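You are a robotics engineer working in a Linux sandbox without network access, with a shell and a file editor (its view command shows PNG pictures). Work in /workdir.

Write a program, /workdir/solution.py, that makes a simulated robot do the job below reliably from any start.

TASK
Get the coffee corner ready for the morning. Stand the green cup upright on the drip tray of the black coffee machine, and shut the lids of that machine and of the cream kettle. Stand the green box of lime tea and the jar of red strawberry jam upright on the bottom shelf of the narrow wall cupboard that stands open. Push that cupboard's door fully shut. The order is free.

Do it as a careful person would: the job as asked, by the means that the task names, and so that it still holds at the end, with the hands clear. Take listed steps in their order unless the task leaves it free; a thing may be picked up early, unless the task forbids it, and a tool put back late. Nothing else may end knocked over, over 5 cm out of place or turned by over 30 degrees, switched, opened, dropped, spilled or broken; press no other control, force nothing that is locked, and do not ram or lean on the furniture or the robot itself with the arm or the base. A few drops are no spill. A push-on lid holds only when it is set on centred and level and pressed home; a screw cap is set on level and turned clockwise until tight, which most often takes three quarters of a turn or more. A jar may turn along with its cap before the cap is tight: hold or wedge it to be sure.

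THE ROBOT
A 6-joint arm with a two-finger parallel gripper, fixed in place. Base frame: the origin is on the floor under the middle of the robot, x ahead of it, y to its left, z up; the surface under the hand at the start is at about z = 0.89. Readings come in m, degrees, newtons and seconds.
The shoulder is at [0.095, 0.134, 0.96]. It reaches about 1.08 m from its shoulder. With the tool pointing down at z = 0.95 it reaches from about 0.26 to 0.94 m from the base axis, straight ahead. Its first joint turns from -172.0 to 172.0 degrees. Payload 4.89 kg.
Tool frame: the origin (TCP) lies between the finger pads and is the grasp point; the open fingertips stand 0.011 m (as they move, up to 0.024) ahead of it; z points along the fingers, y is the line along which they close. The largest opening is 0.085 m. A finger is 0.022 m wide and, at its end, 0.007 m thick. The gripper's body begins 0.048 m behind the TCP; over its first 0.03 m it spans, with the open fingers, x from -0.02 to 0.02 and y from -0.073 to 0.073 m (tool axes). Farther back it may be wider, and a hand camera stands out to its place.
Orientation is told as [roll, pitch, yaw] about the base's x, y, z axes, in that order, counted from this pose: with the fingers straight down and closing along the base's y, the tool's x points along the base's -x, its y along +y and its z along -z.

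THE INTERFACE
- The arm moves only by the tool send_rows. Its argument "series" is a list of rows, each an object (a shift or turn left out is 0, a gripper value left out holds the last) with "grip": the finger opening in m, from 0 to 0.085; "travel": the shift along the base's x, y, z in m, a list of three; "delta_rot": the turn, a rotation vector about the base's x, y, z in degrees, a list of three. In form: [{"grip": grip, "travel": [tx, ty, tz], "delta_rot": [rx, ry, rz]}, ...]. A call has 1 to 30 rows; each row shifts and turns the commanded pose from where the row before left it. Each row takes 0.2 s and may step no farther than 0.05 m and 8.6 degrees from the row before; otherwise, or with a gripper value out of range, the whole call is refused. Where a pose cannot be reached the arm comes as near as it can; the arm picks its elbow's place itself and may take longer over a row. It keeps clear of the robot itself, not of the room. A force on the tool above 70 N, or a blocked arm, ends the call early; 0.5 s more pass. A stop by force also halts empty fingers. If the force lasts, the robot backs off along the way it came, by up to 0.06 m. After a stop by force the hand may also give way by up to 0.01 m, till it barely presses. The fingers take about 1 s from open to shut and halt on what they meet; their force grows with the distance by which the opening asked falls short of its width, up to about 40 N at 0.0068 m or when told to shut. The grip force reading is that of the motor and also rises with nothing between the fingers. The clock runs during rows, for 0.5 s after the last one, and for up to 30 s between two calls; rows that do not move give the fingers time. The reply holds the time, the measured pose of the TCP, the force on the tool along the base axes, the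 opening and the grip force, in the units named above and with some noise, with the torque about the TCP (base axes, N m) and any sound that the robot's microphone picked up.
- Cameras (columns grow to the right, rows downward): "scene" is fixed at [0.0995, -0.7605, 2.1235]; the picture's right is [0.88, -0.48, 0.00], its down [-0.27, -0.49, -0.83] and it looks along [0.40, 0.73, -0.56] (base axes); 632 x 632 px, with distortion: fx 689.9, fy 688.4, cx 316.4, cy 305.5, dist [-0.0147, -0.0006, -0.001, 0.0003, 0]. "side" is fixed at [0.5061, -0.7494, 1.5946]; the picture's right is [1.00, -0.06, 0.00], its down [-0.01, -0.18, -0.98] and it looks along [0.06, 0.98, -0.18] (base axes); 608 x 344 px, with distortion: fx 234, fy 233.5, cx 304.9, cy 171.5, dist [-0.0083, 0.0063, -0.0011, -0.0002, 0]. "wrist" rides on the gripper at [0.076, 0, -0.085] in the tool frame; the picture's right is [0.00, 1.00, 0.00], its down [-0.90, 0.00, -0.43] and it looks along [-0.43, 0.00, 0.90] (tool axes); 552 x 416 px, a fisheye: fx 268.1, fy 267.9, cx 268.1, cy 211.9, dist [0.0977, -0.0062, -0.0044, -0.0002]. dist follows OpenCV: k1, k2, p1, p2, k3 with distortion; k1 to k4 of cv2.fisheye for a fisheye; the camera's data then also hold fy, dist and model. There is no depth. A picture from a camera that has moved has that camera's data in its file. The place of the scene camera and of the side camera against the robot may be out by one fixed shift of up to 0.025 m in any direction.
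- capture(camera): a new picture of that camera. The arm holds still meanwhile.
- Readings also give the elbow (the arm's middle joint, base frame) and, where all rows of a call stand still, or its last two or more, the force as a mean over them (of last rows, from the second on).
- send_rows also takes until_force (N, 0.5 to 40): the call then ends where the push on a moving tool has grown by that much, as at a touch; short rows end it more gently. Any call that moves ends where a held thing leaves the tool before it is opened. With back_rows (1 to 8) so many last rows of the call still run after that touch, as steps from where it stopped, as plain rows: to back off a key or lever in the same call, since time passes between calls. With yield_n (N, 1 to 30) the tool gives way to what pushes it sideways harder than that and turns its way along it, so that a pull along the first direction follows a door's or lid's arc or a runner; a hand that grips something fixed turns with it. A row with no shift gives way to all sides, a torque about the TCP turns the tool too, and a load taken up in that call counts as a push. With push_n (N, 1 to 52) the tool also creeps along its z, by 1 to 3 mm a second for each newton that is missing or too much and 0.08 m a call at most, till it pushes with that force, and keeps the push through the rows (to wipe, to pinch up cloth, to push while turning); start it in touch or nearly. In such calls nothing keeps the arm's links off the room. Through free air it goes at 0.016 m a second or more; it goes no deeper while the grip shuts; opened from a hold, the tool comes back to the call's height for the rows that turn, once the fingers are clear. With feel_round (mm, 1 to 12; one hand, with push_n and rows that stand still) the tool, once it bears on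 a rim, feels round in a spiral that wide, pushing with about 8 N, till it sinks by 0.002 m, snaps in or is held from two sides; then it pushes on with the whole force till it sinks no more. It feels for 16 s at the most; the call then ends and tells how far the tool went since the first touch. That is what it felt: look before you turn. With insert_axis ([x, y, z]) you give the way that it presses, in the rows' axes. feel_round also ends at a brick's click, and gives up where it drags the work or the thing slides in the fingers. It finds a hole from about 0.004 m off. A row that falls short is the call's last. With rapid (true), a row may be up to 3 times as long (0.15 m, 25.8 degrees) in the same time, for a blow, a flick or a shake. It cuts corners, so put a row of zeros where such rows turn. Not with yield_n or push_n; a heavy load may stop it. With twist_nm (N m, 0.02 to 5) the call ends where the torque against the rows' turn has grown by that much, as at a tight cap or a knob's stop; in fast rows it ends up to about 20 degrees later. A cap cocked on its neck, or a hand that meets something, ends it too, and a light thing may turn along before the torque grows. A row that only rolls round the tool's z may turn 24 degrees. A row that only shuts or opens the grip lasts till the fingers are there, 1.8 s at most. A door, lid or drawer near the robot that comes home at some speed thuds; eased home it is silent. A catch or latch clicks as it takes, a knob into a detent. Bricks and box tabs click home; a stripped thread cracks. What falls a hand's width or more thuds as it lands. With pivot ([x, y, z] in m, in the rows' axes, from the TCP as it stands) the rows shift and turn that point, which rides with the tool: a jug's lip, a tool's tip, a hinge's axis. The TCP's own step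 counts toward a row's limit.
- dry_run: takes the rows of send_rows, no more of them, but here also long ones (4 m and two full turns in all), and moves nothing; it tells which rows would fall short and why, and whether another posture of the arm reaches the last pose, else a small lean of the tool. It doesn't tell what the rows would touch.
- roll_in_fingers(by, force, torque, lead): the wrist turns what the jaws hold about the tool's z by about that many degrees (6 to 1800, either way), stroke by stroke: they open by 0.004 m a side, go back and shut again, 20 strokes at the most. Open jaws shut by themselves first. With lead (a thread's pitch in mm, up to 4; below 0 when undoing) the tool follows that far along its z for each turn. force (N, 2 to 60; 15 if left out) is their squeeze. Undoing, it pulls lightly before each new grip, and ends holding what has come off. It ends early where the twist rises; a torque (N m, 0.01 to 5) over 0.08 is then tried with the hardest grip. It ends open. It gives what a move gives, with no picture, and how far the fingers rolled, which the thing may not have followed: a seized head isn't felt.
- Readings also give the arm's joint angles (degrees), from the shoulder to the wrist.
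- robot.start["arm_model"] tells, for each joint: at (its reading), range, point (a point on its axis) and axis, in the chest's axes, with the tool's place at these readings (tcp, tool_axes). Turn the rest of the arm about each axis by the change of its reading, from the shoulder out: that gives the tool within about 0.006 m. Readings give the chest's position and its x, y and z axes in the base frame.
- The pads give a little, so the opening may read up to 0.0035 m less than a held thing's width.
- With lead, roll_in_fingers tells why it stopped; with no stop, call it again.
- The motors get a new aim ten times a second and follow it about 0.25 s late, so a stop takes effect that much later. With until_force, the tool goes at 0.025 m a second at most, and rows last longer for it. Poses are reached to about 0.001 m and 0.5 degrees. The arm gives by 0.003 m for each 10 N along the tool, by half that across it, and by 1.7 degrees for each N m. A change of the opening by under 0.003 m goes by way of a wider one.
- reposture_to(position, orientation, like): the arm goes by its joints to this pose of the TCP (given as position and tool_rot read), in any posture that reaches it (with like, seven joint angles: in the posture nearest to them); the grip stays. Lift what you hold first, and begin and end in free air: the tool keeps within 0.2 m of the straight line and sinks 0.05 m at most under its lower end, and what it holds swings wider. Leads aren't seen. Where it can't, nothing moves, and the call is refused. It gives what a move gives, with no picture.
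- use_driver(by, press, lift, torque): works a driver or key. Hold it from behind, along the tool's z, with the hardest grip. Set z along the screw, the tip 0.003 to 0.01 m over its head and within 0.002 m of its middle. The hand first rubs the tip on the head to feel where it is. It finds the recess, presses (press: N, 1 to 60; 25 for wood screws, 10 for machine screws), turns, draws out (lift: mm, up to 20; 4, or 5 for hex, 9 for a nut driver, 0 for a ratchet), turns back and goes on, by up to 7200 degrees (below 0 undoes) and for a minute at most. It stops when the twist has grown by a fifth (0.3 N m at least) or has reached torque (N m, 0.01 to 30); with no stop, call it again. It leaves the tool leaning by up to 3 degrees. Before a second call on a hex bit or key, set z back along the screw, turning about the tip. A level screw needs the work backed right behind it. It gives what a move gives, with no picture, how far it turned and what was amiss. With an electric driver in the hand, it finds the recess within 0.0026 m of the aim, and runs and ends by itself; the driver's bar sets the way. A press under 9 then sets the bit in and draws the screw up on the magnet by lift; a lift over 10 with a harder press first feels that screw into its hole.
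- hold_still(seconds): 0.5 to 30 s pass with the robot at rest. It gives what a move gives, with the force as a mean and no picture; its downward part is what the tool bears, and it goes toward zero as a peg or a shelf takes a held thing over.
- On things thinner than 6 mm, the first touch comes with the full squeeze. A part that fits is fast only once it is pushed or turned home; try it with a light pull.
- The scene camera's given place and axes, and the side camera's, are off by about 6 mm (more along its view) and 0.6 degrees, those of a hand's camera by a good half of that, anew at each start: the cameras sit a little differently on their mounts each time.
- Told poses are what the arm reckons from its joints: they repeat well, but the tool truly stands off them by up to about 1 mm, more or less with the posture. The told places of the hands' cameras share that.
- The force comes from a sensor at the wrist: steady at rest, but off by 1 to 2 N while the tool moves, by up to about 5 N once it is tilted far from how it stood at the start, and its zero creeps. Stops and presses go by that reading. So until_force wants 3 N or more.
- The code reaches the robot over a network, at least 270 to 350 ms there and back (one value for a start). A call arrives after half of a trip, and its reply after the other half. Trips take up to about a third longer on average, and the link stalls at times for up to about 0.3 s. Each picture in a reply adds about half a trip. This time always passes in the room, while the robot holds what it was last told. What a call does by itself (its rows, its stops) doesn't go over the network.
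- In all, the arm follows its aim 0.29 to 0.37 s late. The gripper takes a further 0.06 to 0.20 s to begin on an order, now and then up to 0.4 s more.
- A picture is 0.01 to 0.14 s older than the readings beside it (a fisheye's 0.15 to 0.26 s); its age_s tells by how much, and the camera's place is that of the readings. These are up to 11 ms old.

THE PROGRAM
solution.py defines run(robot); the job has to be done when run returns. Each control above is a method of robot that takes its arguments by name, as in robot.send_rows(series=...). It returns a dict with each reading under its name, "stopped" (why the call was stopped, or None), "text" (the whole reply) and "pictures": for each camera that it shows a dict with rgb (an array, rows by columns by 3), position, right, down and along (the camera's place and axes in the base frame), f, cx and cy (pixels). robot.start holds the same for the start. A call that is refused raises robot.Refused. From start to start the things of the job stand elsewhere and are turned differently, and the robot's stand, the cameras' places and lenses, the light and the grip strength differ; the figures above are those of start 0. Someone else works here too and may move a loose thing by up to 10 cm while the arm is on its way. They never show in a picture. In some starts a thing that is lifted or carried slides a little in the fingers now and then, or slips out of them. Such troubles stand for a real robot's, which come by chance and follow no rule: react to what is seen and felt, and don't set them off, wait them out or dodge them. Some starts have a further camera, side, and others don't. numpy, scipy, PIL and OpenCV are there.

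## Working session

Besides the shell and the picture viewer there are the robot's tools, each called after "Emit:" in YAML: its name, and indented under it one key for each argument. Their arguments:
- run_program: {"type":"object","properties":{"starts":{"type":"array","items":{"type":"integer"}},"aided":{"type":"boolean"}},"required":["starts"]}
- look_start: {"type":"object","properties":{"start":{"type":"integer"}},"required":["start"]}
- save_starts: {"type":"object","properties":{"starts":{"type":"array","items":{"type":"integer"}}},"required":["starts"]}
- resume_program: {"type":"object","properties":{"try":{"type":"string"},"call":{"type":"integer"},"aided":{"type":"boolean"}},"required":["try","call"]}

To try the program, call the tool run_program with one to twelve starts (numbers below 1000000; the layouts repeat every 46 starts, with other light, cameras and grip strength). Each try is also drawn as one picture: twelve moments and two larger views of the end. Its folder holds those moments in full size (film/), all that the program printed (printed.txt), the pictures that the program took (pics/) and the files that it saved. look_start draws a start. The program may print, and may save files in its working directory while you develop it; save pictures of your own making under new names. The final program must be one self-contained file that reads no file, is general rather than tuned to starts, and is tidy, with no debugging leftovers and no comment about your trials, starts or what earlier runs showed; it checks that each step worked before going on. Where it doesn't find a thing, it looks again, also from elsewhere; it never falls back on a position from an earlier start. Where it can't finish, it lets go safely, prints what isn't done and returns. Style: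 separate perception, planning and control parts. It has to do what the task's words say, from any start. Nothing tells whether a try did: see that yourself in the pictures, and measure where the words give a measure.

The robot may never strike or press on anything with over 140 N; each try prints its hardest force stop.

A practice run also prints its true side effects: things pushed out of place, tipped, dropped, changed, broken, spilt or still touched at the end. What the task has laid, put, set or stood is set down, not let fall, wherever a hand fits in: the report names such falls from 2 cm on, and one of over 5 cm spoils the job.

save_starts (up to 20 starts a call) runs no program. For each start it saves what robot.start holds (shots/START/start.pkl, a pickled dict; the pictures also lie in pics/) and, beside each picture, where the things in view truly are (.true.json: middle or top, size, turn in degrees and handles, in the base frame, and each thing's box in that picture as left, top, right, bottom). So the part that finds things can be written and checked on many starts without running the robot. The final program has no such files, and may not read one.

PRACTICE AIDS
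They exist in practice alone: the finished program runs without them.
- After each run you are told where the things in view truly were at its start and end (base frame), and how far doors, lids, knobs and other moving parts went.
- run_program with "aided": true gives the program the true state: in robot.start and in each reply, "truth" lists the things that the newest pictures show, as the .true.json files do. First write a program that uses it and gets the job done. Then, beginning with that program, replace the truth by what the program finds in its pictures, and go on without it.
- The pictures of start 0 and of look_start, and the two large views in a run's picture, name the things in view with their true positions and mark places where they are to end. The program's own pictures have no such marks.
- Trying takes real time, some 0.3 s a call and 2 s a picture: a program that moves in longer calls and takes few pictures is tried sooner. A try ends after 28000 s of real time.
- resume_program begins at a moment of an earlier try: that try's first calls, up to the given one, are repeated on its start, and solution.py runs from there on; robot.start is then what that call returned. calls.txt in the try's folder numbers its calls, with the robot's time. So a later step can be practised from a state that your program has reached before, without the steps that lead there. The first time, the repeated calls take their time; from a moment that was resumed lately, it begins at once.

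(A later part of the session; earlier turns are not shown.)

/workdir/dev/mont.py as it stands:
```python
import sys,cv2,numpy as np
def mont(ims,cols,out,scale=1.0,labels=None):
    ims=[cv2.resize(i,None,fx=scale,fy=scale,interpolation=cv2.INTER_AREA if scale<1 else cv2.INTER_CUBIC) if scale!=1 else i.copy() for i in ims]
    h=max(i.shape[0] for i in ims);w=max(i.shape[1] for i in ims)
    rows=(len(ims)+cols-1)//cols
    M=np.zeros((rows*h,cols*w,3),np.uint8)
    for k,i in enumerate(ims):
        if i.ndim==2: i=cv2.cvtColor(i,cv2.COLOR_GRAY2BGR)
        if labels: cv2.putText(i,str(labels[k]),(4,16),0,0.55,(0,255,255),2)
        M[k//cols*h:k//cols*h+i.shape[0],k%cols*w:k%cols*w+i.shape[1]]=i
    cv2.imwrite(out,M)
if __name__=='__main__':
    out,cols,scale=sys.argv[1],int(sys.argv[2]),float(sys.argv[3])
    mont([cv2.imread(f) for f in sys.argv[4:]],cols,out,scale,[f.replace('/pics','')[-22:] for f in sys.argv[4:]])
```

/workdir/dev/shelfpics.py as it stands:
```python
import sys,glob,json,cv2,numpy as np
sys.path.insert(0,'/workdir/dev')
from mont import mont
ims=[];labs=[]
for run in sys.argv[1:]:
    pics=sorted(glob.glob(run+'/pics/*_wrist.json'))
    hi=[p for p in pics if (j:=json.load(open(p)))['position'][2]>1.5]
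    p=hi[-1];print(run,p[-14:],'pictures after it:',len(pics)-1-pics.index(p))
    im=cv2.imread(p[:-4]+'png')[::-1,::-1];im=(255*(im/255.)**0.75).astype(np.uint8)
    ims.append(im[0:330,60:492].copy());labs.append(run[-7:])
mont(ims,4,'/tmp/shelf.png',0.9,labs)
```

View /tmp/ev.png

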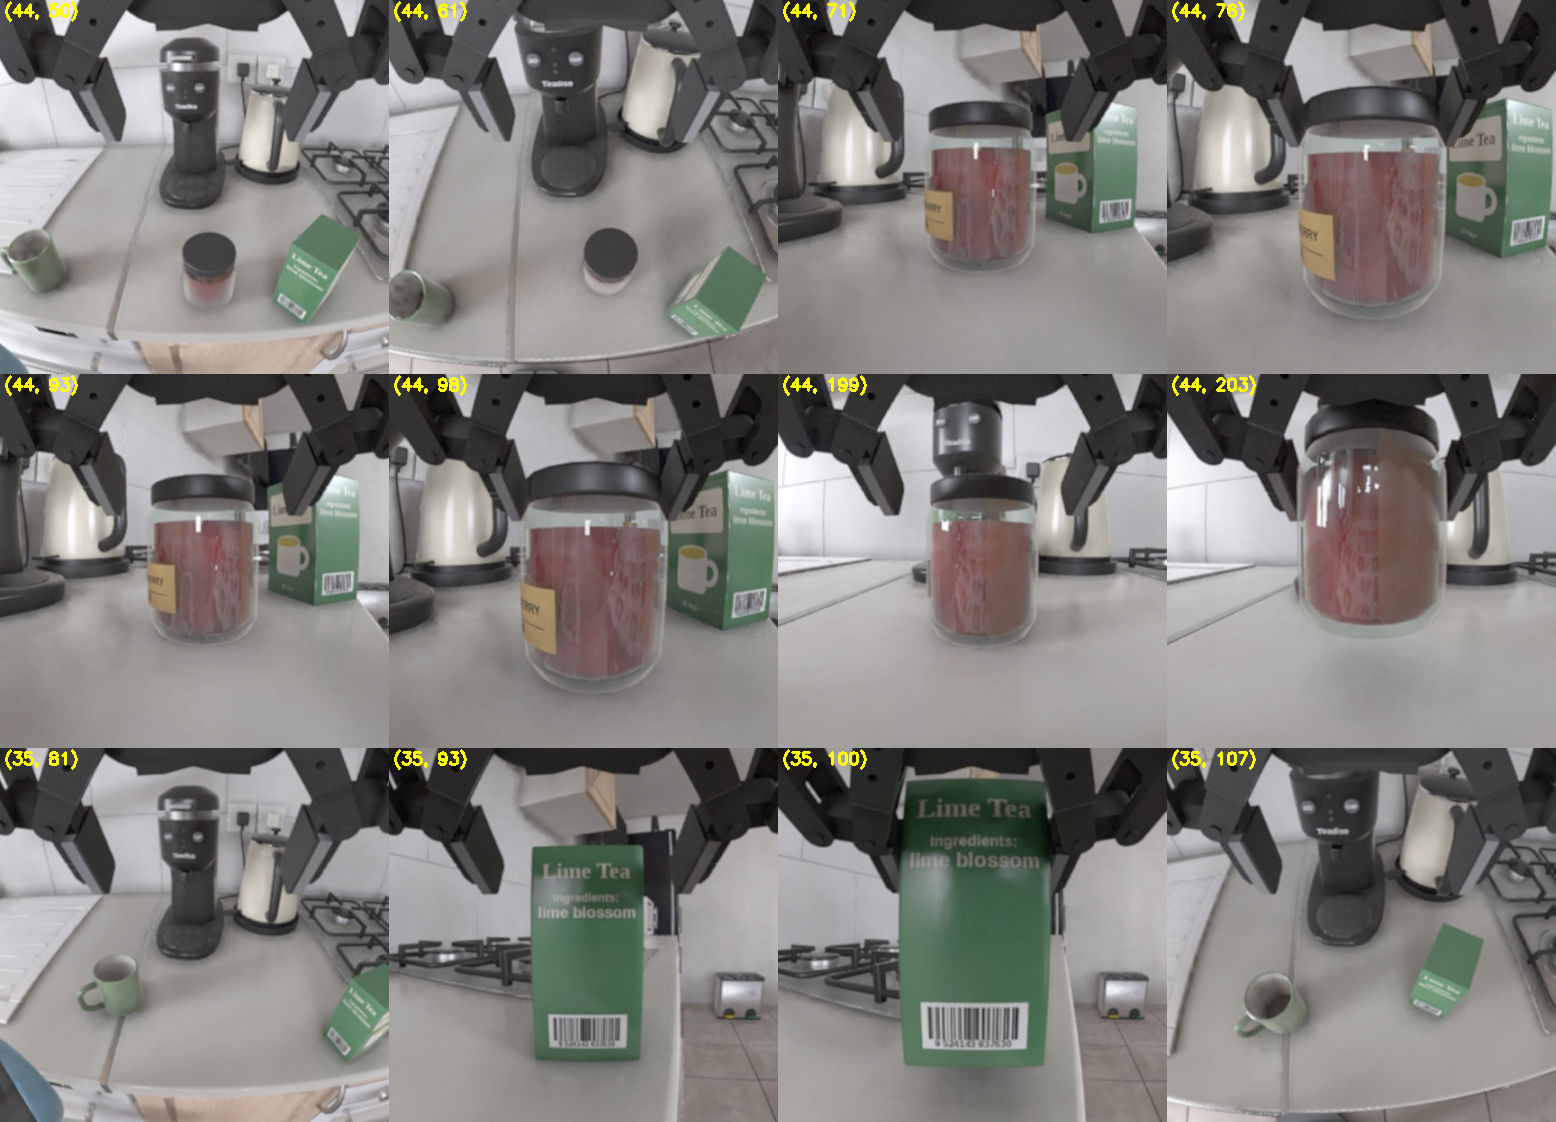

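Emit:
run_program:
  starts: [46008,92029,138021,184041,230044,276035,322037,368043,414004,460015,506023,552045]
  aided: false

```text
start 46008: the program ran to its end; ended at 442 s after 142 calls; force stops 0; side effects: none; picture: runs/034_start46008/film.png
truly, at the start (base frame, m): coffee brewer lid middle [0.766, 0.326, 1.251], turned to 75.0 degrees (shut 0.0, open 80.0); kettle lid middle [0.861, 0.16, 1.161], turned to 75.0 degrees (shut 0.0, open 82.0); jam jar middle [0.592, 0.032, 0.937], turned 57.0 degrees; narrow wall cupboard bottom shelf top [0.848, 0.282, 1.497], turned -45.0 degrees; lime tea box middle [0.785, -0.018, 0.95], turned 56.0 degrees; coffee cup middle [0.532, 0.135, 0.929], turned -171.0 degrees; coffee brewer cup tray top [0.665, 0.245, 0.912], turned -51.0 degrees; narrow wall cupboard door middle [0.715, -0.118, 1.828], turned to 90.0 degrees (shut 0.0, open 95.0); coffee brewer power button middle [0.639, 0.256, 1.13], slid to -0.0 (shut 0.0, open 0.002); coffee brewer cup button middle [0.671, 0.216, 1.13], slid to -0.0 (shut 0.0, open 0.002); coffee brewer middle [0.737, 0.303, 1.031], turned -51.0 degrees
truly, at the end (base frame, m): coffee brewer lid middle [0.71, 0.281, 1.192], turned to -0.0 degrees (shut 0.0, open 80.0); kettle lid middle [0.896, 0.185, 1.105], turned to -0.0 degrees (shut 0.0, open 82.0); jam jar middle [0.722, 0.281, 1.544], turned 89.0 degrees; narrow wall cupboard bottom shelf top [0.848, 0.282, 1.497], turned -45.0 degrees; lime tea box middle [0.804, 0.207, 1.557], turned 24.0 degrees; coffee cup middle [0.66, 0.259, 0.951], turned 98.0 degrees; coffee brewer cup tray top [0.665, 0.245, 0.912], turned -51.0 degrees; narrow wall cupboard door middle [0.727, 0.162, 1.828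], turned to -0.0 degrees (shut 0.0, open 95.0); coffee brewer power button middle [0.639, 0.256, 1.13], slid to -0.0 (shut 0.0, open 0.002); coffee brewer cup button middle [0.671, 0.216, 1.13], slid to -0.0 (shut 0.0, open 0.002)
truly, parts that move: coffee brewer lid turns from 0 (shut) to 80 (open) degrees: 75 at the start, -0 to 75 on the way, -0 at the end; kettle lid turns from 0 (shut) to 82 (open) degrees: 75 at the start, -0 to 75 on the way, -0 at the end; narrow wall cupboard door turns from 0 (shut) to 95 (open) degrees: 90 at the start, 0 to 90 on the way, -0 at the end; coffee brewer power button slides from 0 (shut) to 2 (open) mm: -0 at the start, -0 to -0 on the way, -0 at the end; coffee brewer cup button slides from 0 (shut) to 2 (open) mm: -0 at the start, -0 to -0 on the way, -0 at the end; dishwasher start button slides from 0 (shut) to 2 (open) mm: -0 at the start, -0 to -0 on the way, -0 at the end; kettle switch turns from 0 (shut) to 14 (open) degrees: 0 at the start, 0 to 0 on the way, 0 at the end; oven mode dial turns from 0 (shut) to 270 (open) degrees: 0 at the start, 0 to 0 on the way, 0 at the end
Could not pick up the jam jar: things are not where they were.
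The coffee corner is ready.

start 92029: the program ran to its end; ended at 493 s after 153 calls; force stops 0; side effects: none; picture: runs/034_start92029/film.png
truly, at the start (base frame, m): coffee brewer lid middle [0.766, 0.326, 1.251], turned to 75.0 degrees (shut 0.0, open 80.0); kettle lid middle [0.861, 0.16, 1.161], turned to 75.0 degrees (shut 0.0, open 82.0); jam jar middle [0.447, 0.057, 0.937], turned 52.0 degrees; lime tea box middle [0.563, -0.045, 0.95], turned -67.0 degrees; coffee cup middle [0.453, 0.187, 0.929], turned -132.0 degrees; coffee brewer cup tray top [0.665, 0.245, 0.912], turned -51.0 degrees; narrow wall cupboard door middle [0.715, -0.118, 1.828], turned to 90.0 degrees (shut 0.0, open 95.0); coffee brewer cup button middle [0.671, 0.216, 1.13], slid to -0.0 (shut 0.0, open 0.002); coffee brewer power button middle [0.639, 0.256, 1.13], slid to -0.0 (shut 0.0, open 0.002); coffee brewer middle [0.737, 0.303, 1.031], turned -51.0 degrees
truly, at the end (base frame, m): coffee brewer lid middle [0.71, 0.281, 1.192], turned to -0.0 degrees (shut 0.0, open 80.0); kettle lid middle [0.896, 0.185, 1.105], turned to -0.0 degrees (shut 0.0, open 82.0); jam jar middle [0.717, 0.291, 1.544], turned 46.0 degrees; narrow wall cupboard bottom shelf top [0.848, 0.282, 1.497], turned -45.0 degrees; lime tea box middle [0.802, 0.208, 1.557], turned -156.0 degrees; coffee cup middle [0.66, 0.261, 0.951], turned 103.0 degrees; coffee brewer cup tray top [0.665, 0.245, 0.912], turned -51.0 degrees; narrow wall cupboard door middle [0.727, 0.162, 1.828], turned to -0.0 degrees (shut 0.0, open 95.0); coffee brewer power button middle [0.639, 0.256, 1.13], slid to -0.0 (shut 0.0, open 0.002); coffee brewer cup button middle [0.671, 0.216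, 1.13], slid to -0.0 (shut 0.0, open 0.002)
truly, parts that move: coffee brewer lid turns from 0 (shut) to 80 (open) degrees: 75 at the start, -0 to 75 on the way, -0 at the end; kettle lid turns from 0 (shut) to 82 (open) degrees: 75 at the start, -0 to 75 on the way, -0 at the end; narrow wall cupboard door turns from 0 (shut) to 95 (open) degrees: 90 at the start, 0 to 90 on the way, -0 at the end; coffee brewer cup button slides from 0 (shut) to 2 (open) mm: -0 at the start, -0 to -0 on the way, -0 at the end; coffee brewer power button slides from 0 (shut) to 2 (open) mm: -0 at the start, -0 to -0 on the way, -0 at the end; dishwasher start button slides from 0 (shut) to 2 (open) mm: -0 at the start, -0 to -0 on the way, -0 at the end; kettle switch turns from 0 (shut) to 14 (open) degrees: 0 at the start, 0 to 0 on the way, 0 at the end; oven mode dial turns from 0 (shut) to 270 (open) degrees: 0 at the start, 0 to 0 on the way, 0 at the end
The coffee corner is ready.

start 138021: the program ran to its end; ended at 424 s after 133 calls; force stops 0; side effects: none; picture: runs/034_start138021/film.png
truly, at the start (base frame, m): coffee brewer lid middle [0.695, 0.397, 1.251], turned to 75.0 degrees (shut 0.0, open 80.0); kettle lid middle [0.79, 0.231, 1.161], turned to 75.0 degrees (shut 0.0, open 82.0); jam jar middle [0.55, 0.083, 0.937], turned -33.0 degrees; narrow wall cupboard bottom shelf top [0.777, 0.353, 1.497], turned -45.0 degrees; lime tea box middle [0.669, 0.03, 0.95], turned 150.0 degrees; coffee cup middle [0.461, 0.193, 0.929], turned -155.0 degrees; coffee brewer cup tray top [0.595, 0.315, 0.912], turned -51.0 degrees; narrow wall cupboard door middle [0.644, -0.048, 1.828], turned to 90.0 degrees (shut 0.0, open 95.0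); coffee brewer cup button middle [0.601, 0.287, 1.13], slid to -0.0 (shut 0.0, open 0.002); coffee brewer power button middle [0.568, 0.327, 1.13], slid to -0.0 (shut 0.0, open 0.002); coffee brewer middle [0.666, 0.373, 1.031], turned -51.0 degrees; kettle middle [0.802, 0.24, 1.004], turned -145.0 degrees; kettle switch middle [0.727, 0.305, 0.928], turned to 0.0 degrees (shut 0.0, open 14.0)
truly, at the end (base frame, m): coffee brewer lid middle [0.64, 0.352, 1.192], turned to -0.0 degrees (shut 0.0, open 80.0); kettle lid middle [0.825, 0.255, 1.105], turned to -0.0 degrees (shut 0.0, open 82.0); jam jar middle [0.752, 0.254, 1.544], turned -48.0 degrees; narrow wall cupboard bottom shelf top [0.777, 0.353, 1.497], turned -45.0 degrees; lime tea box middle [0.649, 0.361, 1.557], turned -121.0 degrees; coffee cup middle [0.593, 0.334, 0.951], turned 93.0 degrees; coffee brewer cup tray top [0.595, 0.315, 0.912], turned -51.0 degrees; narrow wall cupboard door middle [0.657, 0.233, 1.828], turned to -0.0 degrees (shut 0.0, open 95.0); coffee brewer power button middle [0.568, 0.327, 1.13], slid to -0.0 (shut 0.0, open 0.002); coffee brewer cup button middle [0.601, 0.287, 1.13], slid to -0.0 (shut 0.0, open 0.002)
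truly, parts that move: coffee brewer lid turns from 0 (shut) to 80 (open) degrees: 75 at the start, -0 to 75 on the way, -0 at the end; kettle lid turns from 0 (shut) to 82 (open) degrees: 75 at the start, -0 to 75 on the way, -0 at the end; narrow wall cupboard door turns from 0 (shut) to 95 (open) degrees: 90 at the start, 0 to 90 on the way, -0 at the end; coffee brewer cup button slides from 0 (shut) to 2 (open) mm: -0 at the start, -0 to -0 on the way, -0 at the end; coffee brewer power button slides from 0 (shut) to 2 (open) mm: -0 at the start, -0 to -0 on the way, -0 at the end; kettle switch turns from 0 (shut) to 14 (open) degrees: 0 at the start, 0 to 0 on the way, 0 at the end; dishwasher start button slides from 0 (shut) to 2 (open) mm: -0 at the start, -0 to -0 on the way, -0 at the end; oven mode dial turns from 0 (shut) to 270 (open) degrees: 0 at the start, 0 to 0 on the way, 0 at the end
The coffee corner is ready.

start 184041: the program ran to its end; ended at 499 s after 169 calls; force stops 0; side effects: none; picture: runs/034_start184041/film.png
truly, at the start (base frame, m): coffee brewer lid middle [0.311, 0.722, 1.251], turned to 75.0 degrees (shut 0.0, open 80.0); kettle lid middle [0.496, 0.672, 1.161], turned to 75.0 degrees (shut 0.0, open 82.0); jam jar middle [0.474, 0.397, 0.937], turned 35.0 degrees; narrow wall cupboard bottom shelf top [0.4, 0.749, 1.497], turned 0.0 degrees; lime tea box middle [0.545, 0.514, 0.95], turned -179.0 degrees; coffee cup middle [0.166, 0.432, 0.929], turned -177.0 degrees; coffee brewer cup tray top [0.297, 0.593, 0.912], turned -6.0 degrees; narrow wall cupboard door middle [0.589, 0.372, 1.828], turned to 90.0 degrees (shut 0.0, open 95.0)
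truly, at the end (base frame, m): coffee brewer lid middle [0.304, 0.651, 1.192], turned to -0.0 degrees (shut 0.0, open 80.0); kettle lid middle [0.503, 0.714, 1.105], turned to -0.0 degrees (shut 0.0, open 82.0); jam jar middle [0.436, 0.659, 1.544], turned 57.0 degrees; narrow wall cupboard bottom shelf top [0.4, 0.749, 1.497], turned 0.0 degrees; lime tea box middle [0.312, 0.664, 1.557], turned -90.0 degrees; coffee cup middle [0.284, 0.606, 0.951], turned 137.0 degrees; coffee brewer cup tray top [0.297, 0.593, 0.912], turned -6.0 degrees; narrow wall cupboard door middle [0.4, 0.579, 1.828], turned to -0.0 degrees (shut 0.0, open 95.0); coffee brewer power button middle [0.27, 0.583, 1.13], slid to -0.0 (shut 0.0, open 0.002); coffee brewer cup button middle [0.322, 0.577, 1.13], slid to -0.0 (shut 0.0, open 0.002)
truly, parts that move: coffee brewer lid turns from 0 (shut) to 80 (open) degrees: 75 at the start, -0 to 75 on the way, -0 at the end; kettle lid turns from 0 (shut) to 82 (open) degrees: 75 at the start, -0 to 75 on the way, -0 at the end; narrow wall cupboard door turns from 0 (shut) to 95 (open) degrees: 90 at the start, 0 to 90 on the way, -0 at the end; coffee brewer cup button slides from 0 (shut) to 2 (open) mm: -0 at the start, -0 to -0 on the way, -0 at the end; coffee brewer power button slides from 0 (shut) to 2 (open) mm: -0 at the start, -0 to -0 on the way, -0 at the end; dishwasher start button slides from 0 (shut) to 2 (open) mm: -0 at the start, -0 to -0 on the way, -0 at the end; kettle switch turns from 0 (shut) to 14 (open) degrees: 0 at the start, 0 to 0 on the way, 0 at the end; dishwasher program dial turns from 0 (shut) to 240 (open) degrees: 0 at the start, 0 to 0 on the way, 0 at the end
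The coffee corner is ready.

start 230044: the program ran to its end; ended at 452 s after 152 calls; force stops 0; side effects: none; picture: runs/034_start230044/film.png
truly, at the start (base frame, m): coffee brewer lid middle [0.731, 0.361, 1.251], turned to 75.0 degrees (shut 0.0, open 80.0); kettle lid middle [0.826, 0.195, 1.161], turned to 75.0 degrees (shut 0.0, open 82.0); jam jar middle [0.475, 0.074, 0.937], turned -177.0 degrees; lime tea box middle [0.565, -0.036, 0.95], turned -4.0 degrees; coffee cup middle [0.282, 0.278, 0.929], turned 139.0 degrees; coffee brewer cup tray top [0.63, 0.28, 0.912], turned -51.0 degrees; narrow wall cupboard door middle [0.679, -0.083, 1.828], turned to 90.0 degrees (shut 0.0, open 95.0); coffee brewer cup button middle [0.636, 0.251, 1.13], slid to -0.0 (shut 0.0, open 0.002); coffee brewer power button middle [0.603, 0.292, 1.13], slid to -0.0 (shut 0.0, open 0.002); coffee brewer middle [0.701, 0.338, 1.031], turned -51.0 degrees
truly, at the end (base frame, m): coffee brewer lid middle [0.675, 0.317, 1.192], turned to -0.0 degrees (shut 0.0, open 80.0); kettle lid middle [0.861, 0.22, 1.105], turned to -0.0 degrees (shut 0.0, open 82.0); jam jar middle [0.788, 0.219, 1.544], turned -131.0 degrees; narrow wall cupboard bottom shelf top [0.812, 0.317, 1.497], turned -45.0 degrees; lime tea box middle [0.704, 0.311, 1.557], turned 45.0 degrees; coffee cup middle [0.626, 0.297, 0.951], turned 98.0 degrees; coffee brewer cup tray top [0.63, 0.28, 0.912], turned -51.0 degrees; narrow wall cupboard door middle [0.692, 0.197, 1.828], turned to -0.0 degrees (shut 0.0, open 95.0); coffee brewer power button middle [0.603, 0.292, 1.13], slid to -0.0 (shut 0.0, open 0.002); coffee brewer cup button middle [0.636, 0.251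, 1.13], slid to -0.0 (shut 0.0, open 0.002)
truly, parts that move: coffee brewer lid turns from 0 (shut) to 80 (open) degrees: 75 at the start, -0 to 75 on the way, -0 at the end; kettle lid turns from 0 (shut) to 82 (open) degrees: 75 at the start, -0 to 75 on the way, -0 at the end; narrow wall cupboard door turns from 0 (shut) to 95 (open) degrees: 90 at the start, 0 to 90 on the way, -0 at the end; coffee brewer cup button slides from 0 (shut) to 2 (open) mm: -0 at the start, -0 to -0 on the way, -0 at the end; coffee brewer power button slides from 0 (shut) to 2 (open) mm: -0 at the start, -0 to -0 on the way, -0 at the end; dishwasher start button slides from 0 (shut) to 2 (open) mm: -0 at the start, -0 to -0 on the way, -0 at the end; kettle switch turns from 0 (shut) to 14 (open) degrees: 0 at the start, 0 to 0 on the way, 0 at the end; dishwasher program dial turns from 0 (shut) to 240 (open) degrees: 0 at the start, 0 to 0 on the way, 0 at the end
The coffee corner is ready.

start 276035: the program ran to its end; ended at 416 s after 135 calls; force stops 0; side effects: none; picture: runs/034_start276035/film.png
truly, at the start (base frame, m): coffee brewer lid middle [0.695, 0.326, 1.251], turned to 75.0 degrees (shut 0.0, open 80.0); kettle lid middle [0.79, 0.16, 1.161], turned to 75.0 degrees (shut 0.0, open 82.0); jam jar middle [0.542, -0.001, 0.937], turned -173.0 degrees; narrow wall cupboard bottom shelf top [0.777, 0.282, 1.497], turned -45.0 degrees; lime tea box middle [0.602, -0.129, 0.95], turned 155.0 degrees; coffee cup middle [0.381, 0.193, 0.929], turned 176.0 degrees; coffee brewer cup tray top [0.595, 0.245, 0.912], turned -51.0 degrees; narrow wall cupboard door middle [0.644, -0.118, 1.828], turned to 90.0 degrees (shut 0.0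, open 95.0); coffee brewer cup button middle [0.601, 0.216, 1.13], slid to -0.0 (shut 0.0, open 0.002); coffee brewer power button middle [0.568, 0.256, 1.13], slid to -0.0 (shut 0.0, open 0.002); coffee brewer middle [0.666, 0.303, 1.031], turned -51.0 degrees; kettle middle [0.802, 0.169, 1.004], turned -145.0 degrees; kettle switch middle [0.727, 0.234, 0.928], turned to 0.0 degrees (shut 0.0, open 14.0)
truly, at the end (base frame, m): coffee brewer lid middle [0.64, 0.281, 1.192], turned to -0.0 degrees (shut 0.0, open 80.0); kettle lid middle [0.825, 0.185, 1.105], turned to -0.0 degrees (shut 0.0, open 82.0); narrow wall cupboard bottom shelf top [0.777, 0.282, 1.497], turned -45.0 degrees; coffee cup middle [0.591, 0.26, 0.951], turned 94.0 degrees; coffee brewer cup tray top [0.595, 0.245, 0.912], turned -51.0 degrees; narrow wall cupboard door middle [0.657, 0.162, 1.828], turned to -0.0 degrees (shut 0.0, open 95.0); coffee brewer power button middle [0.568, 0.256, 1.13], slid to -0.0 (shut 0.0, open 0.002); coffee brewer cup button middle [0.601, 0.216, 1.13], slid to -0.0 (shut 0.0, open 0.002)
truly, parts that move: coffee brewer lid turns from 0 (shut) to 80 (open) degrees: 75 at the start, -0 to 75 on the way, -0 at the end; kettle lid turns from 0 (shut) to 82 (open) degrees: 75 at the start, -0 to 75 on the way, -0 at the end; narrow wall cupboard door turns from 0 (shut) to 95 (open) degrees: 90 at the start, 0 to 90 on the way, -0 at the end; coffee brewer cup button slides from 0 (shut) to 2 (open) mm: -0 at the start, -0 to -0 on the way, -0 at the end; coffee brewer power button slides from 0 (shut) to 2 (open) mm: -0 at the start, -0 to -0 on the way, -0 at the end; kettle switch turns from 0 (shut) to 14 (open) degrees: 0 at the start, 0 to 0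 on the way, 0 at the end; dishwasher start button slides from 0 (shut) to 2 (open) mm: -0 at the start, -0 to -0 on the way, -0 at the end; oven mode dial turns from 0 (shut) to 270 (open) degrees: 0 at the start, 0 to 0 on the way, 0 at the end
The coffee corner is ready.

start 322037: the program ran to its end; ended at 492 s after 158 calls; force stops 0; side effects: none; picture: runs/034_start322037/film.png
truly, at the start (base frame, m): coffee brewer lid middle [0.66, 0.362, 1.251], turned to 75.0 degrees (shut 0.0, open 80.0); kettle lid middle [0.755, 0.195, 1.161], turned to 75.0 degrees (shut 0.0, open 82.0); jam jar middle [0.424, 0.049, 0.937], turned -29.0 degrees; narrow wall cupboard bottom shelf top [0.742, 0.318, 1.497], turned -45.0 degrees; lime tea box middle [0.485, -0.044, 0.95], turned -13.0 degrees; coffee cup middle [0.347, 0.243, 0.929], turned 66.0 degrees; coffee brewer cup tray top [0.559, 0.28, 0.912], turned -51.0 degrees; narrow wall cupboard door middle [0.609, -0.083, 1.828], turned to 90.0 degrees (shut 0.0, open 95.0); coffee brewer cup button middle [0.565, 0.251, 1.13], slid to -0.0 (shut 0.0, open 0.002); coffee brewer power button middle [0.533, 0.292, 1.13], slid to -0.0 (shut 0.0, open 0.002); coffee brewer middle [0.631, 0.338, 1.031], turned -51.0 degrees
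truly, at the end (base frame, m): coffee brewer lid middle [0.605, 0.317, 1.192], turned to -0.0 degrees (shut 0.0, open 80.0); kettle lid middle [0.79, 0.22, 1.105], turned to -0.0 degrees (shut 0.0, open 82.0); jam jar middle [0.617, 0.316, 1.544], turned -27.0 degrees; narrow wall cupboard bottom shelf top [0.742, 0.318, 1.497], turned -45.0 degrees; lime tea box middle [0.72, 0.22, 1.557], turned 45.0 degrees; coffee cup middle [0.576, 0.272, 0.951], turned -25.0 degrees; coffee brewer cup tray top [0.559, 0.28, 0.912], turned -51.0 degrees; narrow wall cupboard door middle [0.621, 0.198, 1.828], turned to -0.0 degrees (shut 0.0, open 95.0); coffee brewer power button middle [0.533, 0.292, 1.13], slid to -0.0 (shut 0.0, open 0.002); coffee brewer cup button middle [0.565, 0.251, 1.13], slid to -0.0 (shut 0.0, open 0.002)
truly, parts that move: coffee brewer lid turns from 0 (shut) to 80 (open) degrees: 75 at the start, -0 to 75 on the way, -0 at the end; kettle lid turns from 0 (shut) to 82 (open) degrees: 75 at the start, -0 to 75 on the way, -0 at the end; narrow wall cupboard door turns from 0 (shut) to 95 (open) degrees: 90 at the start, 0 to 90 on the way, -0 at the end; coffee brewer cup button slides from 0 (shut) to 2 (open) mm: -0 at the start, -0 to -0 on the way, -0 at the end; coffee brewer power button slides from 0 (shut) to 2 (open) mm: -0 at the start, -0 to -0 on the way, -0 at the end; dishwasher start button slides from 0 (shut) to 2 (open) mm: -0 at the start, -0 to -0 on the way, -0 at the end; kettle switch turns from 0 (shut) to 14 (open) degrees: 0 at the start, 0 to 0 on the way, 0 at the end; dishwasher program dial turns from 0 (shut) to 240 (open) degrees: 0 at the start, 0 to 0 on the way, 0 at the end
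The coffee corner is ready.

start 368043: the program ran to its end; ended at 503 s after 163 calls; force stops 0; side effects: none; picture: runs/034_start368043/film.png
truly, at the start (base frame, m): coffee brewer lid middle [0.66, 0.362, 1.251], turned to 75.0 degrees (shut 0.0, open 80.0); kettle lid middle [0.755, 0.195, 1.161], turned to 75.0 degrees (shut 0.0, open 82.0); jam jar middle [0.551, -0.002, 0.937], turned -86.0 degrees; narrow wall cupboard bottom shelf top [0.742, 0.318, 1.497], turned -45.0 degrees; lime tea box middle [0.445, 0.138, 0.95], turned -133.0 degrees; coffee cup middle [0.267, 0.339, 0.929], turned -8.0 degrees; coffee brewer cup tray top [0.559, 0.28, 0.912], turned -51.0 degrees; narrow wall cupboard door middle [0.609, -0.083, 1.828], turned to 90.0 degrees (shut 0.0, open 95.0); coffee brewer cup button middle [0.565, 0.251, 1.13], slid to -0.0 (shut 0.0, open 0.002); coffee brewer power button middle [0.533, 0.292, 1.13], slid to -0.0 (shut 0.0, open 0.002); coffee brewer middle [0.631, 0.338, 1.031], turned -51.0 degrees; kettle middle [0.767, 0.204, 1.004], turned -145.0 degrees; kettle switch middle [0.692, 0.27, 0.928], turned to 0.0 degrees (shut 0.0, open 14.0)
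truly, at the end (base frame, m): coffee brewer lid middle [0.605, 0.317, 1.192], turned to -0.0 degrees (shut 0.0, open 80.0); kettle lid middle [0.79, 0.22, 1.105], turned to -0.0 degrees (shut 0.0, open 82.0); narrow wall cupboard bottom shelf top [0.742, 0.318, 1.497], turned -45.0 degrees; coffee cup middle [0.553, 0.295, 0.951], turned 100.0 degrees; coffee brewer cup tray top [0.559, 0.28, 0.912], turned -51.0 degrees; narrow wall cupboard door middle [0.621, 0.198, 1.828], turned to -0.0 degrees (shut 0.0, open 95.0)
truly, parts that move: coffee brewer lid turns from 0 (shut) to 80 (open) degrees: 75 at the start, -0 to 75 on the way, -0 at the end; kettle lid turns from 0 (shut) to 82 (open) degrees: 75 at the start, -0 to 75 on the way, -0 at the end; narrow wall cupboard door turns from 0 (shut) to 95 (open) degrees: 90 at the start, 0 to 90 on the way, -0 at the end; coffee brewer cup button slides from 0 (shut) to 2 (open) mm: -0 at the start, -0 to -0 on the way, -0 at the end; coffee brewer power button slides from 0 (shut) to 2 (open) mm: -0 at the start, -0 to -0 on the way, -0 at the end; kettle switch turns from 0 (shut) to 14 (open) degrees: 0 at the start, 0 to 0 on the way, 0 at the end; oven mode dial turns from 0 (shut) to 270 (open) degrees: 0 at the start, 0 to 0 on the way, 0 at the end; dishwasher start button slides from 0 (shut) to 2 (open) mm: -0 at the start, -0 to -0 on the way, -0 at the end
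The coffee corner is ready.

start 414004: the program ran to its end; ended at 485 s after 156 calls; force stops 0; side effects: none; picture: runs/034_start414004/film.png
truly, at the start (base frame, m): coffee brewer lid middle [0.731, 0.361, 1.251], turned to 75.0 degrees (shut 0.0, open 80.0); kettle lid middle [0.826, 0.195, 1.161], turned to 75.0 degrees (shut 0.0, open 82.0); jam jar middle [0.627, -0.06, 0.937], turned 59.0 degrees; lime tea box middle [0.673, 0.034, 0.95], turned 121.0 degrees; coffee cup middle [0.369, 0.182, 0.929], turned 149.0 degrees; coffee brewer cup tray top [0.63, 0.28, 0.912], turned -51.0 degrees; narrow wall cupboard door middle [0.679, -0.083, 1.828], turned to 90.0 degrees (shut 0.0, open 95.0); coffee brewer cup button middle [0.636, 0.251, 1.13], slid to -0.0 (shut 0.0, open 0.002); coffee brewer power button middle [0.603, 0.292, 1.13], slid to -0.0 (shut 0.0, open 0.002); coffee brewer middle [0.701, 0.338, 1.031], turned -51.0 degrees
truly, at the end (base frame, m): coffee brewer lid middle [0.675, 0.317, 1.192], turned to -0.0 degrees (shut 0.0, open 80.0); kettle lid middle [0.861, 0.22, 1.105], turned to -0.0 degrees (shut 0.0, open 82.0); narrow wall cupboard bottom shelf top [0.812, 0.317, 1.497], turned -45.0 degrees; coffee cup middle [0.627, 0.297, 0.951], turned 95.0 degrees; coffee brewer cup tray top [0.63, 0.28, 0.912], turned -51.0 degrees; narrow wall cupboard door middle [0.692, 0.197, 1.828], turned to -0.0 degrees (shut 0.0, open 95.0); coffee brewer power button middle [0.603, 0.292, 1.13], slid to -0.0 (shut 0.0, open 0.002); coffee brewer cup button middle [0.636, 0.251, 1.13], slid to -0.0 (shut 0.0, open 0.002)
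truly, parts that move: coffee brewer lid turns from 0 (shut) to 80 (open) degrees: 75 at the start, -0 to 75 on the way, -0 at the end; kettle lid turns from 0 (shut) to 82 (open) degrees: 75 at the start, -0 to 75 on the way, -0 at the end; narrow wall cupboard door turns from 0 (shut) to 95 (open) degrees: 90 at the start, 0 to 90 on the way, -0 at the end; coffee brewer cup button slides from 0 (shut) to 2 (open) mm: -0 at the start, -0 to -0 on the way, -0 at the end; coffee brewer power button slides from 0 (shut) to 2 (open) mm: -0 at the start, -0 to -0 on the way, -0 at the end; dishwasher start button slides from 0 (shut) to 2 (open) mm: -0 at the start, -0 to -0 on the way, -0 at the end; kettle switch turns from 0 (shut) to 14 (open) degrees: 0 at the start, 0 to 0 on the way, 0 at the end; oven mode dial turns from 0 (shut) to 270 (open) degrees: 0 at the start, 0 to 0 on the way, 0 at the end
The coffee corner is ready.

start 460015: the program ran to its end; ended at 436 s after 137 calls; force stops 0; side effects: none; picture: runs/034_start460015/film.png
truly, at the start (base frame, m): coffee brewer lid middle [0.695, 0.397, 1.251], turned to 75.0 degrees (shut 0.0, open 80.0); kettle lid middle [0.79, 0.231, 1.161], turned to 75.0 degrees (shut 0.0, open 82.0); jam jar middle [0.614, -0.065, 0.937], turned 113.0 degrees; lime tea box middle [0.689, 0.072, 0.95], turned 164.0 degrees; coffee cup middle [0.431, 0.253, 0.929], turned -86.0 degrees; coffee brewer cup tray top [0.595, 0.315, 0.912], turned -51.0 degrees; narrow wall cupboard door middle [0.644, -0.048, 1.828], turned to 90.0 degrees (shut 0.0, open 95.0); coffee brewer cup button middle [0.601, 0.287, 1.13], slid to -0.0 (shut 0.0, open 0.002); coffee brewer power button middle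 [0.568, 0.327, 1.13], slid to -0.0 (shut 0.0, open 0.002); coffee brewer middle [0.666, 0.373, 1.031], turned -51.0 degrees; kettle middle [0.802, 0.24, 1.004], turned -145.0 degrees; kettle switch middle [0.727, 0.305, 0.928], turned to 0.0 degrees (shut 0.0, open 14.0)
truly, at the end (base frame, m): coffee brewer lid middle [0.64, 0.352, 1.192], turned to -0.0 degrees (shut 0.0, open 80.0); kettle lid middle [0.825, 0.255, 1.105], turned to -0.0 degrees (shut 0.0, open 82.0); narrow wall cupboard bottom shelf top [0.777, 0.353, 1.497], turned -45.0 degrees; coffee cup middle [0.61, 0.31, 0.951], turned -17.0 degrees; narrow wall cupboard door middle [0.657, 0.233, 1.828], turned to -0.0 degrees (shut 0.0, open 95.0)
truly, parts that move: coffee brewer lid turns from 0 (shut) to 80 (open) degrees: 75 at the start, -0 to 75 on the way, -0 at the end; kettle lid turns from 0 (shut) to 82 (open) degrees: 75 at the start, -0 to 75 on the way, -0 at the end; narrow wall cupboard door turns from 0 (shut) to 95 (open) degrees: 90 at the start, 0 to 90 on the way, -0 at the end; coffee brewer cup button slides from 0 (shut) to 2 (open) mm: -0 at the start, -0 to -0 on the way, -0 at the end; coffee brewer power button slides from 0 (shut) to 2 (open) mm: -0 at the start, -0 to -0 on the way, -0 at the end; kettle switch turns from 0 (shut) to 14 (open) degrees: 0 at the start, 0 to 0 on the way, 0 at the end; dishwasher start button slides from 0 (shut) to 2 (open) mm: -0 at the start, -0 to -0 on the way, -0 at the end; oven mode dial turns from 0 (shut) to 270 (open) degrees: 0 at the start, 0 to 0 on the way, 0 at the end
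The coffee corner is ready.

start 506023: the program ran to its end; ended at 447 s after 144 calls; force stops 0; side effects: none; picture: runs/034_start506023/film.png
truly, at the start (base frame, m): coffee brewer lid middle [0.261, 0.722, 1.251], turned to 75.0 degrees (shut 0.0, open 80.0); kettle lid middle [0.446, 0.672, 1.161], turned to 75.0 degrees (shut 0.0, open 82.0); jam jar middle [0.355, 0.357, 0.937], turned 58.0 degrees; narrow wall cupboard bottom shelf top [0.35, 0.749, 1.497], turned 0.0 degrees; lime tea box middle [0.47, 0.481, 0.95], turned -133.0 degrees; coffee cup middle [-0.003, 0.458, 0.929], turned -133.0 degrees; coffee brewer cup tray top [0.247, 0.593, 0.912], turned -6.0 degrees; narrow wall cupboard door middle [0.539, 0.372, 1.828], turned to 90.0 degrees (shut 0.0, open 95.0)
truly, at the end (base frame, m): coffee brewer lid middle [0.254, 0.651, 1.192], turned to -0.0 degrees (shut 0.0, open 80.0); kettle lid middle [0.453, 0.714, 1.105], turned to -0.0 degrees (shut 0.0, open 82.0); narrow wall cupboard bottom shelf top [0.35, 0.749, 1.497], turned 0.0 degrees; coffee cup middle [0.233, 0.601, 0.951], turned 147.0 degrees; coffee brewer cup tray top [0.247, 0.593, 0.912], turned -6.0 degrees; narrow wall cupboard door middle [0.35, 0.579, 1.828], turned to -0.0 degrees (shut 0.0, open 95.0); coffee brewer power button middle [0.22, 0.583, 1.13], slid to -0.0 (shut 0.0, open 0.002); coffee brewer cup button middle [0.272, 0.577, 1.13], slid to -0.0 (shut 0.0, open 0.002)
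truly, parts that move: coffee brewer lid turns from 0 (shut) to 80 (open) degrees: 75 at the start, -0 to 75 on the way, -0 at the end; kettle lid turns from 0 (shut) to 82 (open) degrees: 75 at the start, -0 to 75 on the way, -0 at the end; narrow wall cupboard door turns from 0 (shut) to 95 (open) degrees: 90 at the start, 0 to 90 on the way, -0 at the end; coffee brewer cup button slides from 0 (shut) to 2 (open) mm: -0 at the start, -0 to -0 on the way, -0 at the end; coffee brewer power button slides from 0 (shut) to 2 (open) mm: -0 at the start, -0 to -0 on the way, -0 at the end; dishwasher start button slides from 0 (shut) to 2 (open) mm: -0 at the start, -0 to -0 on the way, -0 at the end; kettle switch turns from 0 (shut) to 14 (open) degrees: 0 at the start, 0 to 0 on the way, 0 at the end; dishwasher program dial turns from 0 (shut) to 240 (open) degrees: 0 at the start, 0 to 0 on the way, 0 at the end
Could not pick up the cup: things are not where they were.
The coffee corner is ready.

start 552045: the program ran to its end; ended at 493 s after 153 calls; force stops 0; side effects: none; picture: runs/034_start552045/film.png
truly, at the start (base frame, m): coffee brewer lid middle [0.766, 0.326, 1.251], turned to 75.0 degrees (shut 0.0, open 80.0); kettle lid middle [0.861, 0.16, 1.161], turned to 75.0 degrees (shut 0.0, open 82.0); jam jar middle [0.523, 0.185, 0.937], turned 63.0 degrees; lime tea box middle [0.613, 0.049, 0.95], turned 124.0 degrees; coffee cup middle [0.396, 0.14, 0.929], turned -154.0 degrees; coffee brewer cup tray top [0.665, 0.245, 0.912], turned -51.0 degrees; narrow wall cupboard door middle [0.715, -0.118, 1.828], turned to 90.0 degrees (shut 0.0, open 95.0); coffee brewer cup button middle [0.671, 0.216, 1.13], slid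 to -0.0 (shut 0.0, open 0.002); coffee brewer power button middle [0.639, 0.256, 1.13], slid to -0.0 (shut 0.0, open 0.002); coffee brewer middle [0.737, 0.303, 1.031], turned -51.0 degrees
truly, at the end (base frame, m): coffee brewer lid middle [0.71, 0.281, 1.192], turned to -0.0 degrees (shut 0.0, open 80.0); kettle lid middle [0.896, 0.185, 1.105], turned to -0.0 degrees (shut 0.0, open 82.0); narrow wall cupboard bottom shelf top [0.848, 0.282, 1.497], turned -45.0 degrees; coffee cup middle [0.653, 0.255, 0.951], turned 127.0 degrees; coffee brewer cup tray top [0.665, 0.245, 0.912], turned -51.0 degrees; narrow wall cupboard door middle [0.727, 0.162, 1.828], turned to -0.0 degrees (shut 0.0, open 95.0); coffee brewer power button middle [0.639, 0.256, 1.13], slid to -0.0 (shut 0.0, open 0.002); coffee brewer cup button middle [0.671, 0.216, 1.13], slid to -0.0 (shut 0.0, open 0.002)
truly, parts that move: coffee brewer lid turns from 0 (shut) to 80 (open) degrees: 75 at the start, -0 to 75 on the way, -0 at the end; kettle lid turns from 0 (shut) to 82 (open) degrees: 75 at the start, -0 to 75 on the way, -0 at the end; narrow wall cupboard door turns from 0 (shut) to 95 (open) degrees: 90 at the start, 0 to 90 on the way, -0 at the end; coffee brewer cup button slides from 0 (shut) to 2 (open) mm: -0 at the start, -0 to -0 on the way, -0 at the end; coffee brewer power button slides from 0 (shut) to 2 (open) mm: -0 at the start, -0 to -0 on the way, -0 at the end; dishwasher start button slides from 0 (shut) to 2 (open) mm: -0 at the start, -0 to -0 on the way, -0 at the end; kettle switch turns from 0 (shut) to 14 (open) degrees: 0 at the start, 0 to 0 on the way, 0 at the end; oven mode dial turns from 0 (shut) to 270 (open) degrees: 0 at the start, 0 to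 0 on the way, 0 at the end
The coffee corner is ready.
```

```bash
cd /workdir; rm /tmp/shelf.png; python3 dev/shelfpics.py runs/034_start*; md5sum solution.py runs/033_start34/solution.py runs/034_start46008/solution.py; grep -H "Could not" runs/03[34]_*/printed.txt | cut -c1-130
```

```text
runs/034_start138021 139_wrist.json pictures after it: 2
runs/034_start184041 177_wrist.json pictures after it: 2
runs/034_start230044 161_wrist.json pictures after it: 2
runs/034_start276035 141_wrist.json pictures after it: 2
runs/034_start322037 167_wrist.json pictures after it: 2
runs/034_start368043 172_wrist.json pictures after it: 2
runs/034_start414004 166_wrist.json pictures after it: 2
runs/034_start460015 144_wrist.json pictures after it: 2
runs/034_start46008 150_wrist.json pictures after it: 2
runs/034_start506023 150_wrist.json pictures after it: 2
runs/034_start552045 161_wrist.json pictures after it: 2
runs/034_start92029 161_wrist.json pictures after it: 2
9d73eb7bfbb8fe2a4e4004e1e9056bdc  solution.py
9d73eb7bfbb8fe2a4e4004e1e9056bdc  runs/033_start34/solution.py
9d73eb7bfbb8fe2a4e4004e1e9056bdc  runs/034_start46008/solution.py
runs/033_start34/printed.txt:Could not pick up the cup: things are not where they were.
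runs/033_start35/printed.txt:Could not set down the tea box: stopped in row 8: the held thing left the tool; the commanded pose is
runs/033_start37/printed.txt:Could not pick up the cup: things are not where they were.
runs/033_start43/printed.txt:Could not pick up the jam jar: things are not where they were.
runs/033_start44/printed.txt:Could not pick up the jam jar: things are not where they were.
runs/033_start44/printed.txt:Could not pick up the jam jar: it slid in the fingers.
runs/033_start44/printed.txt:Could not pick up the jam jar: it slid in the fingers.
runs/034_start46008/printed.txt:Could not pick up the jam jar: things are not where they were.
runs/034_start506023/printed.txt:Could not pick up the cup: things are not where they were.
```

View /tmp/shelf.png

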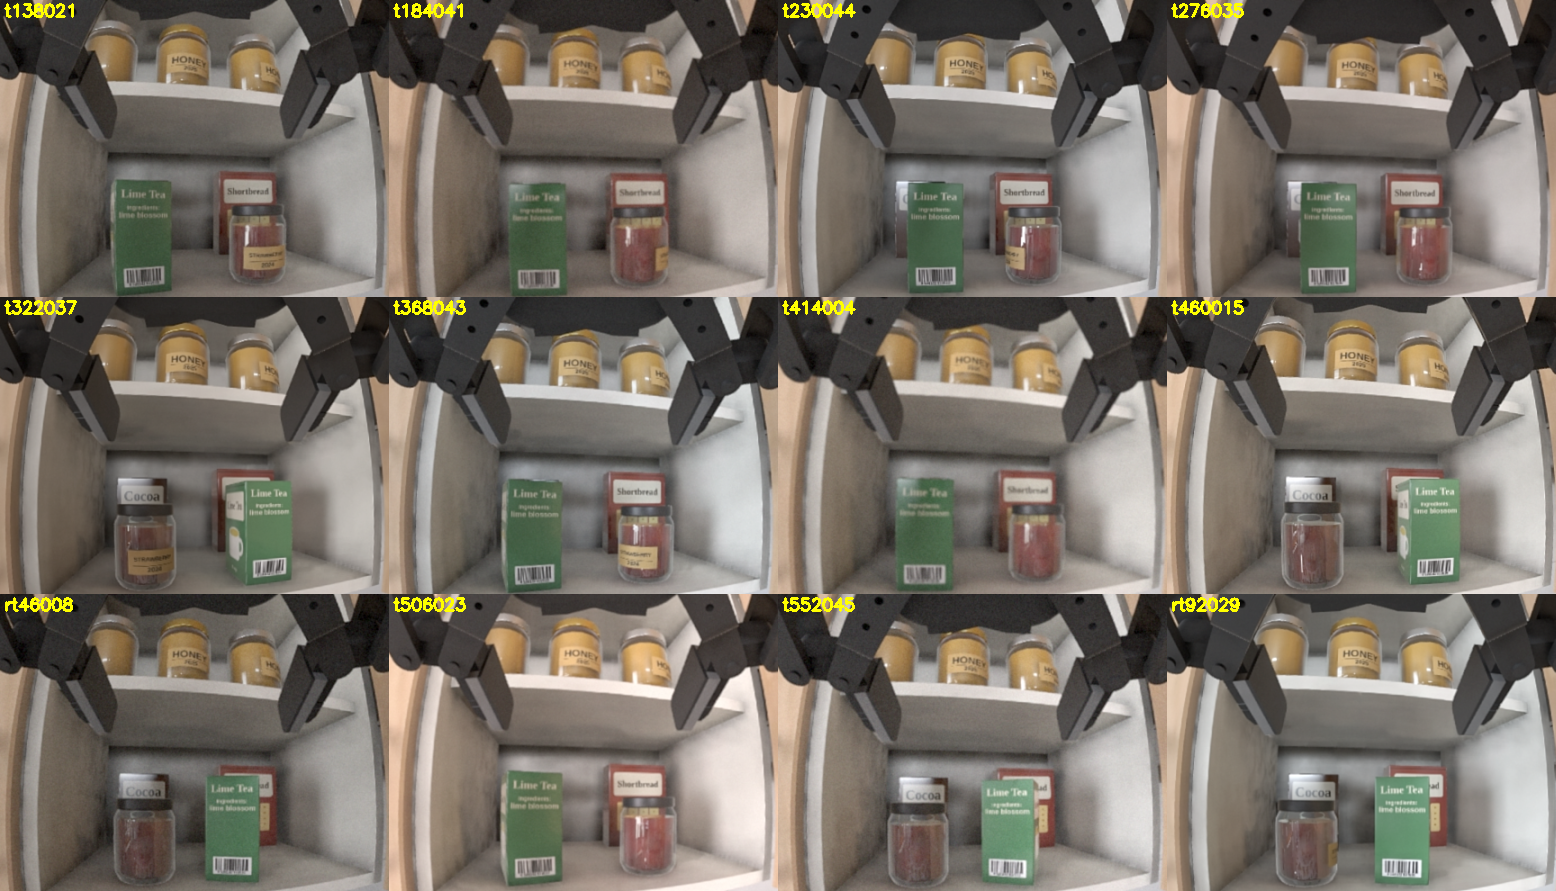

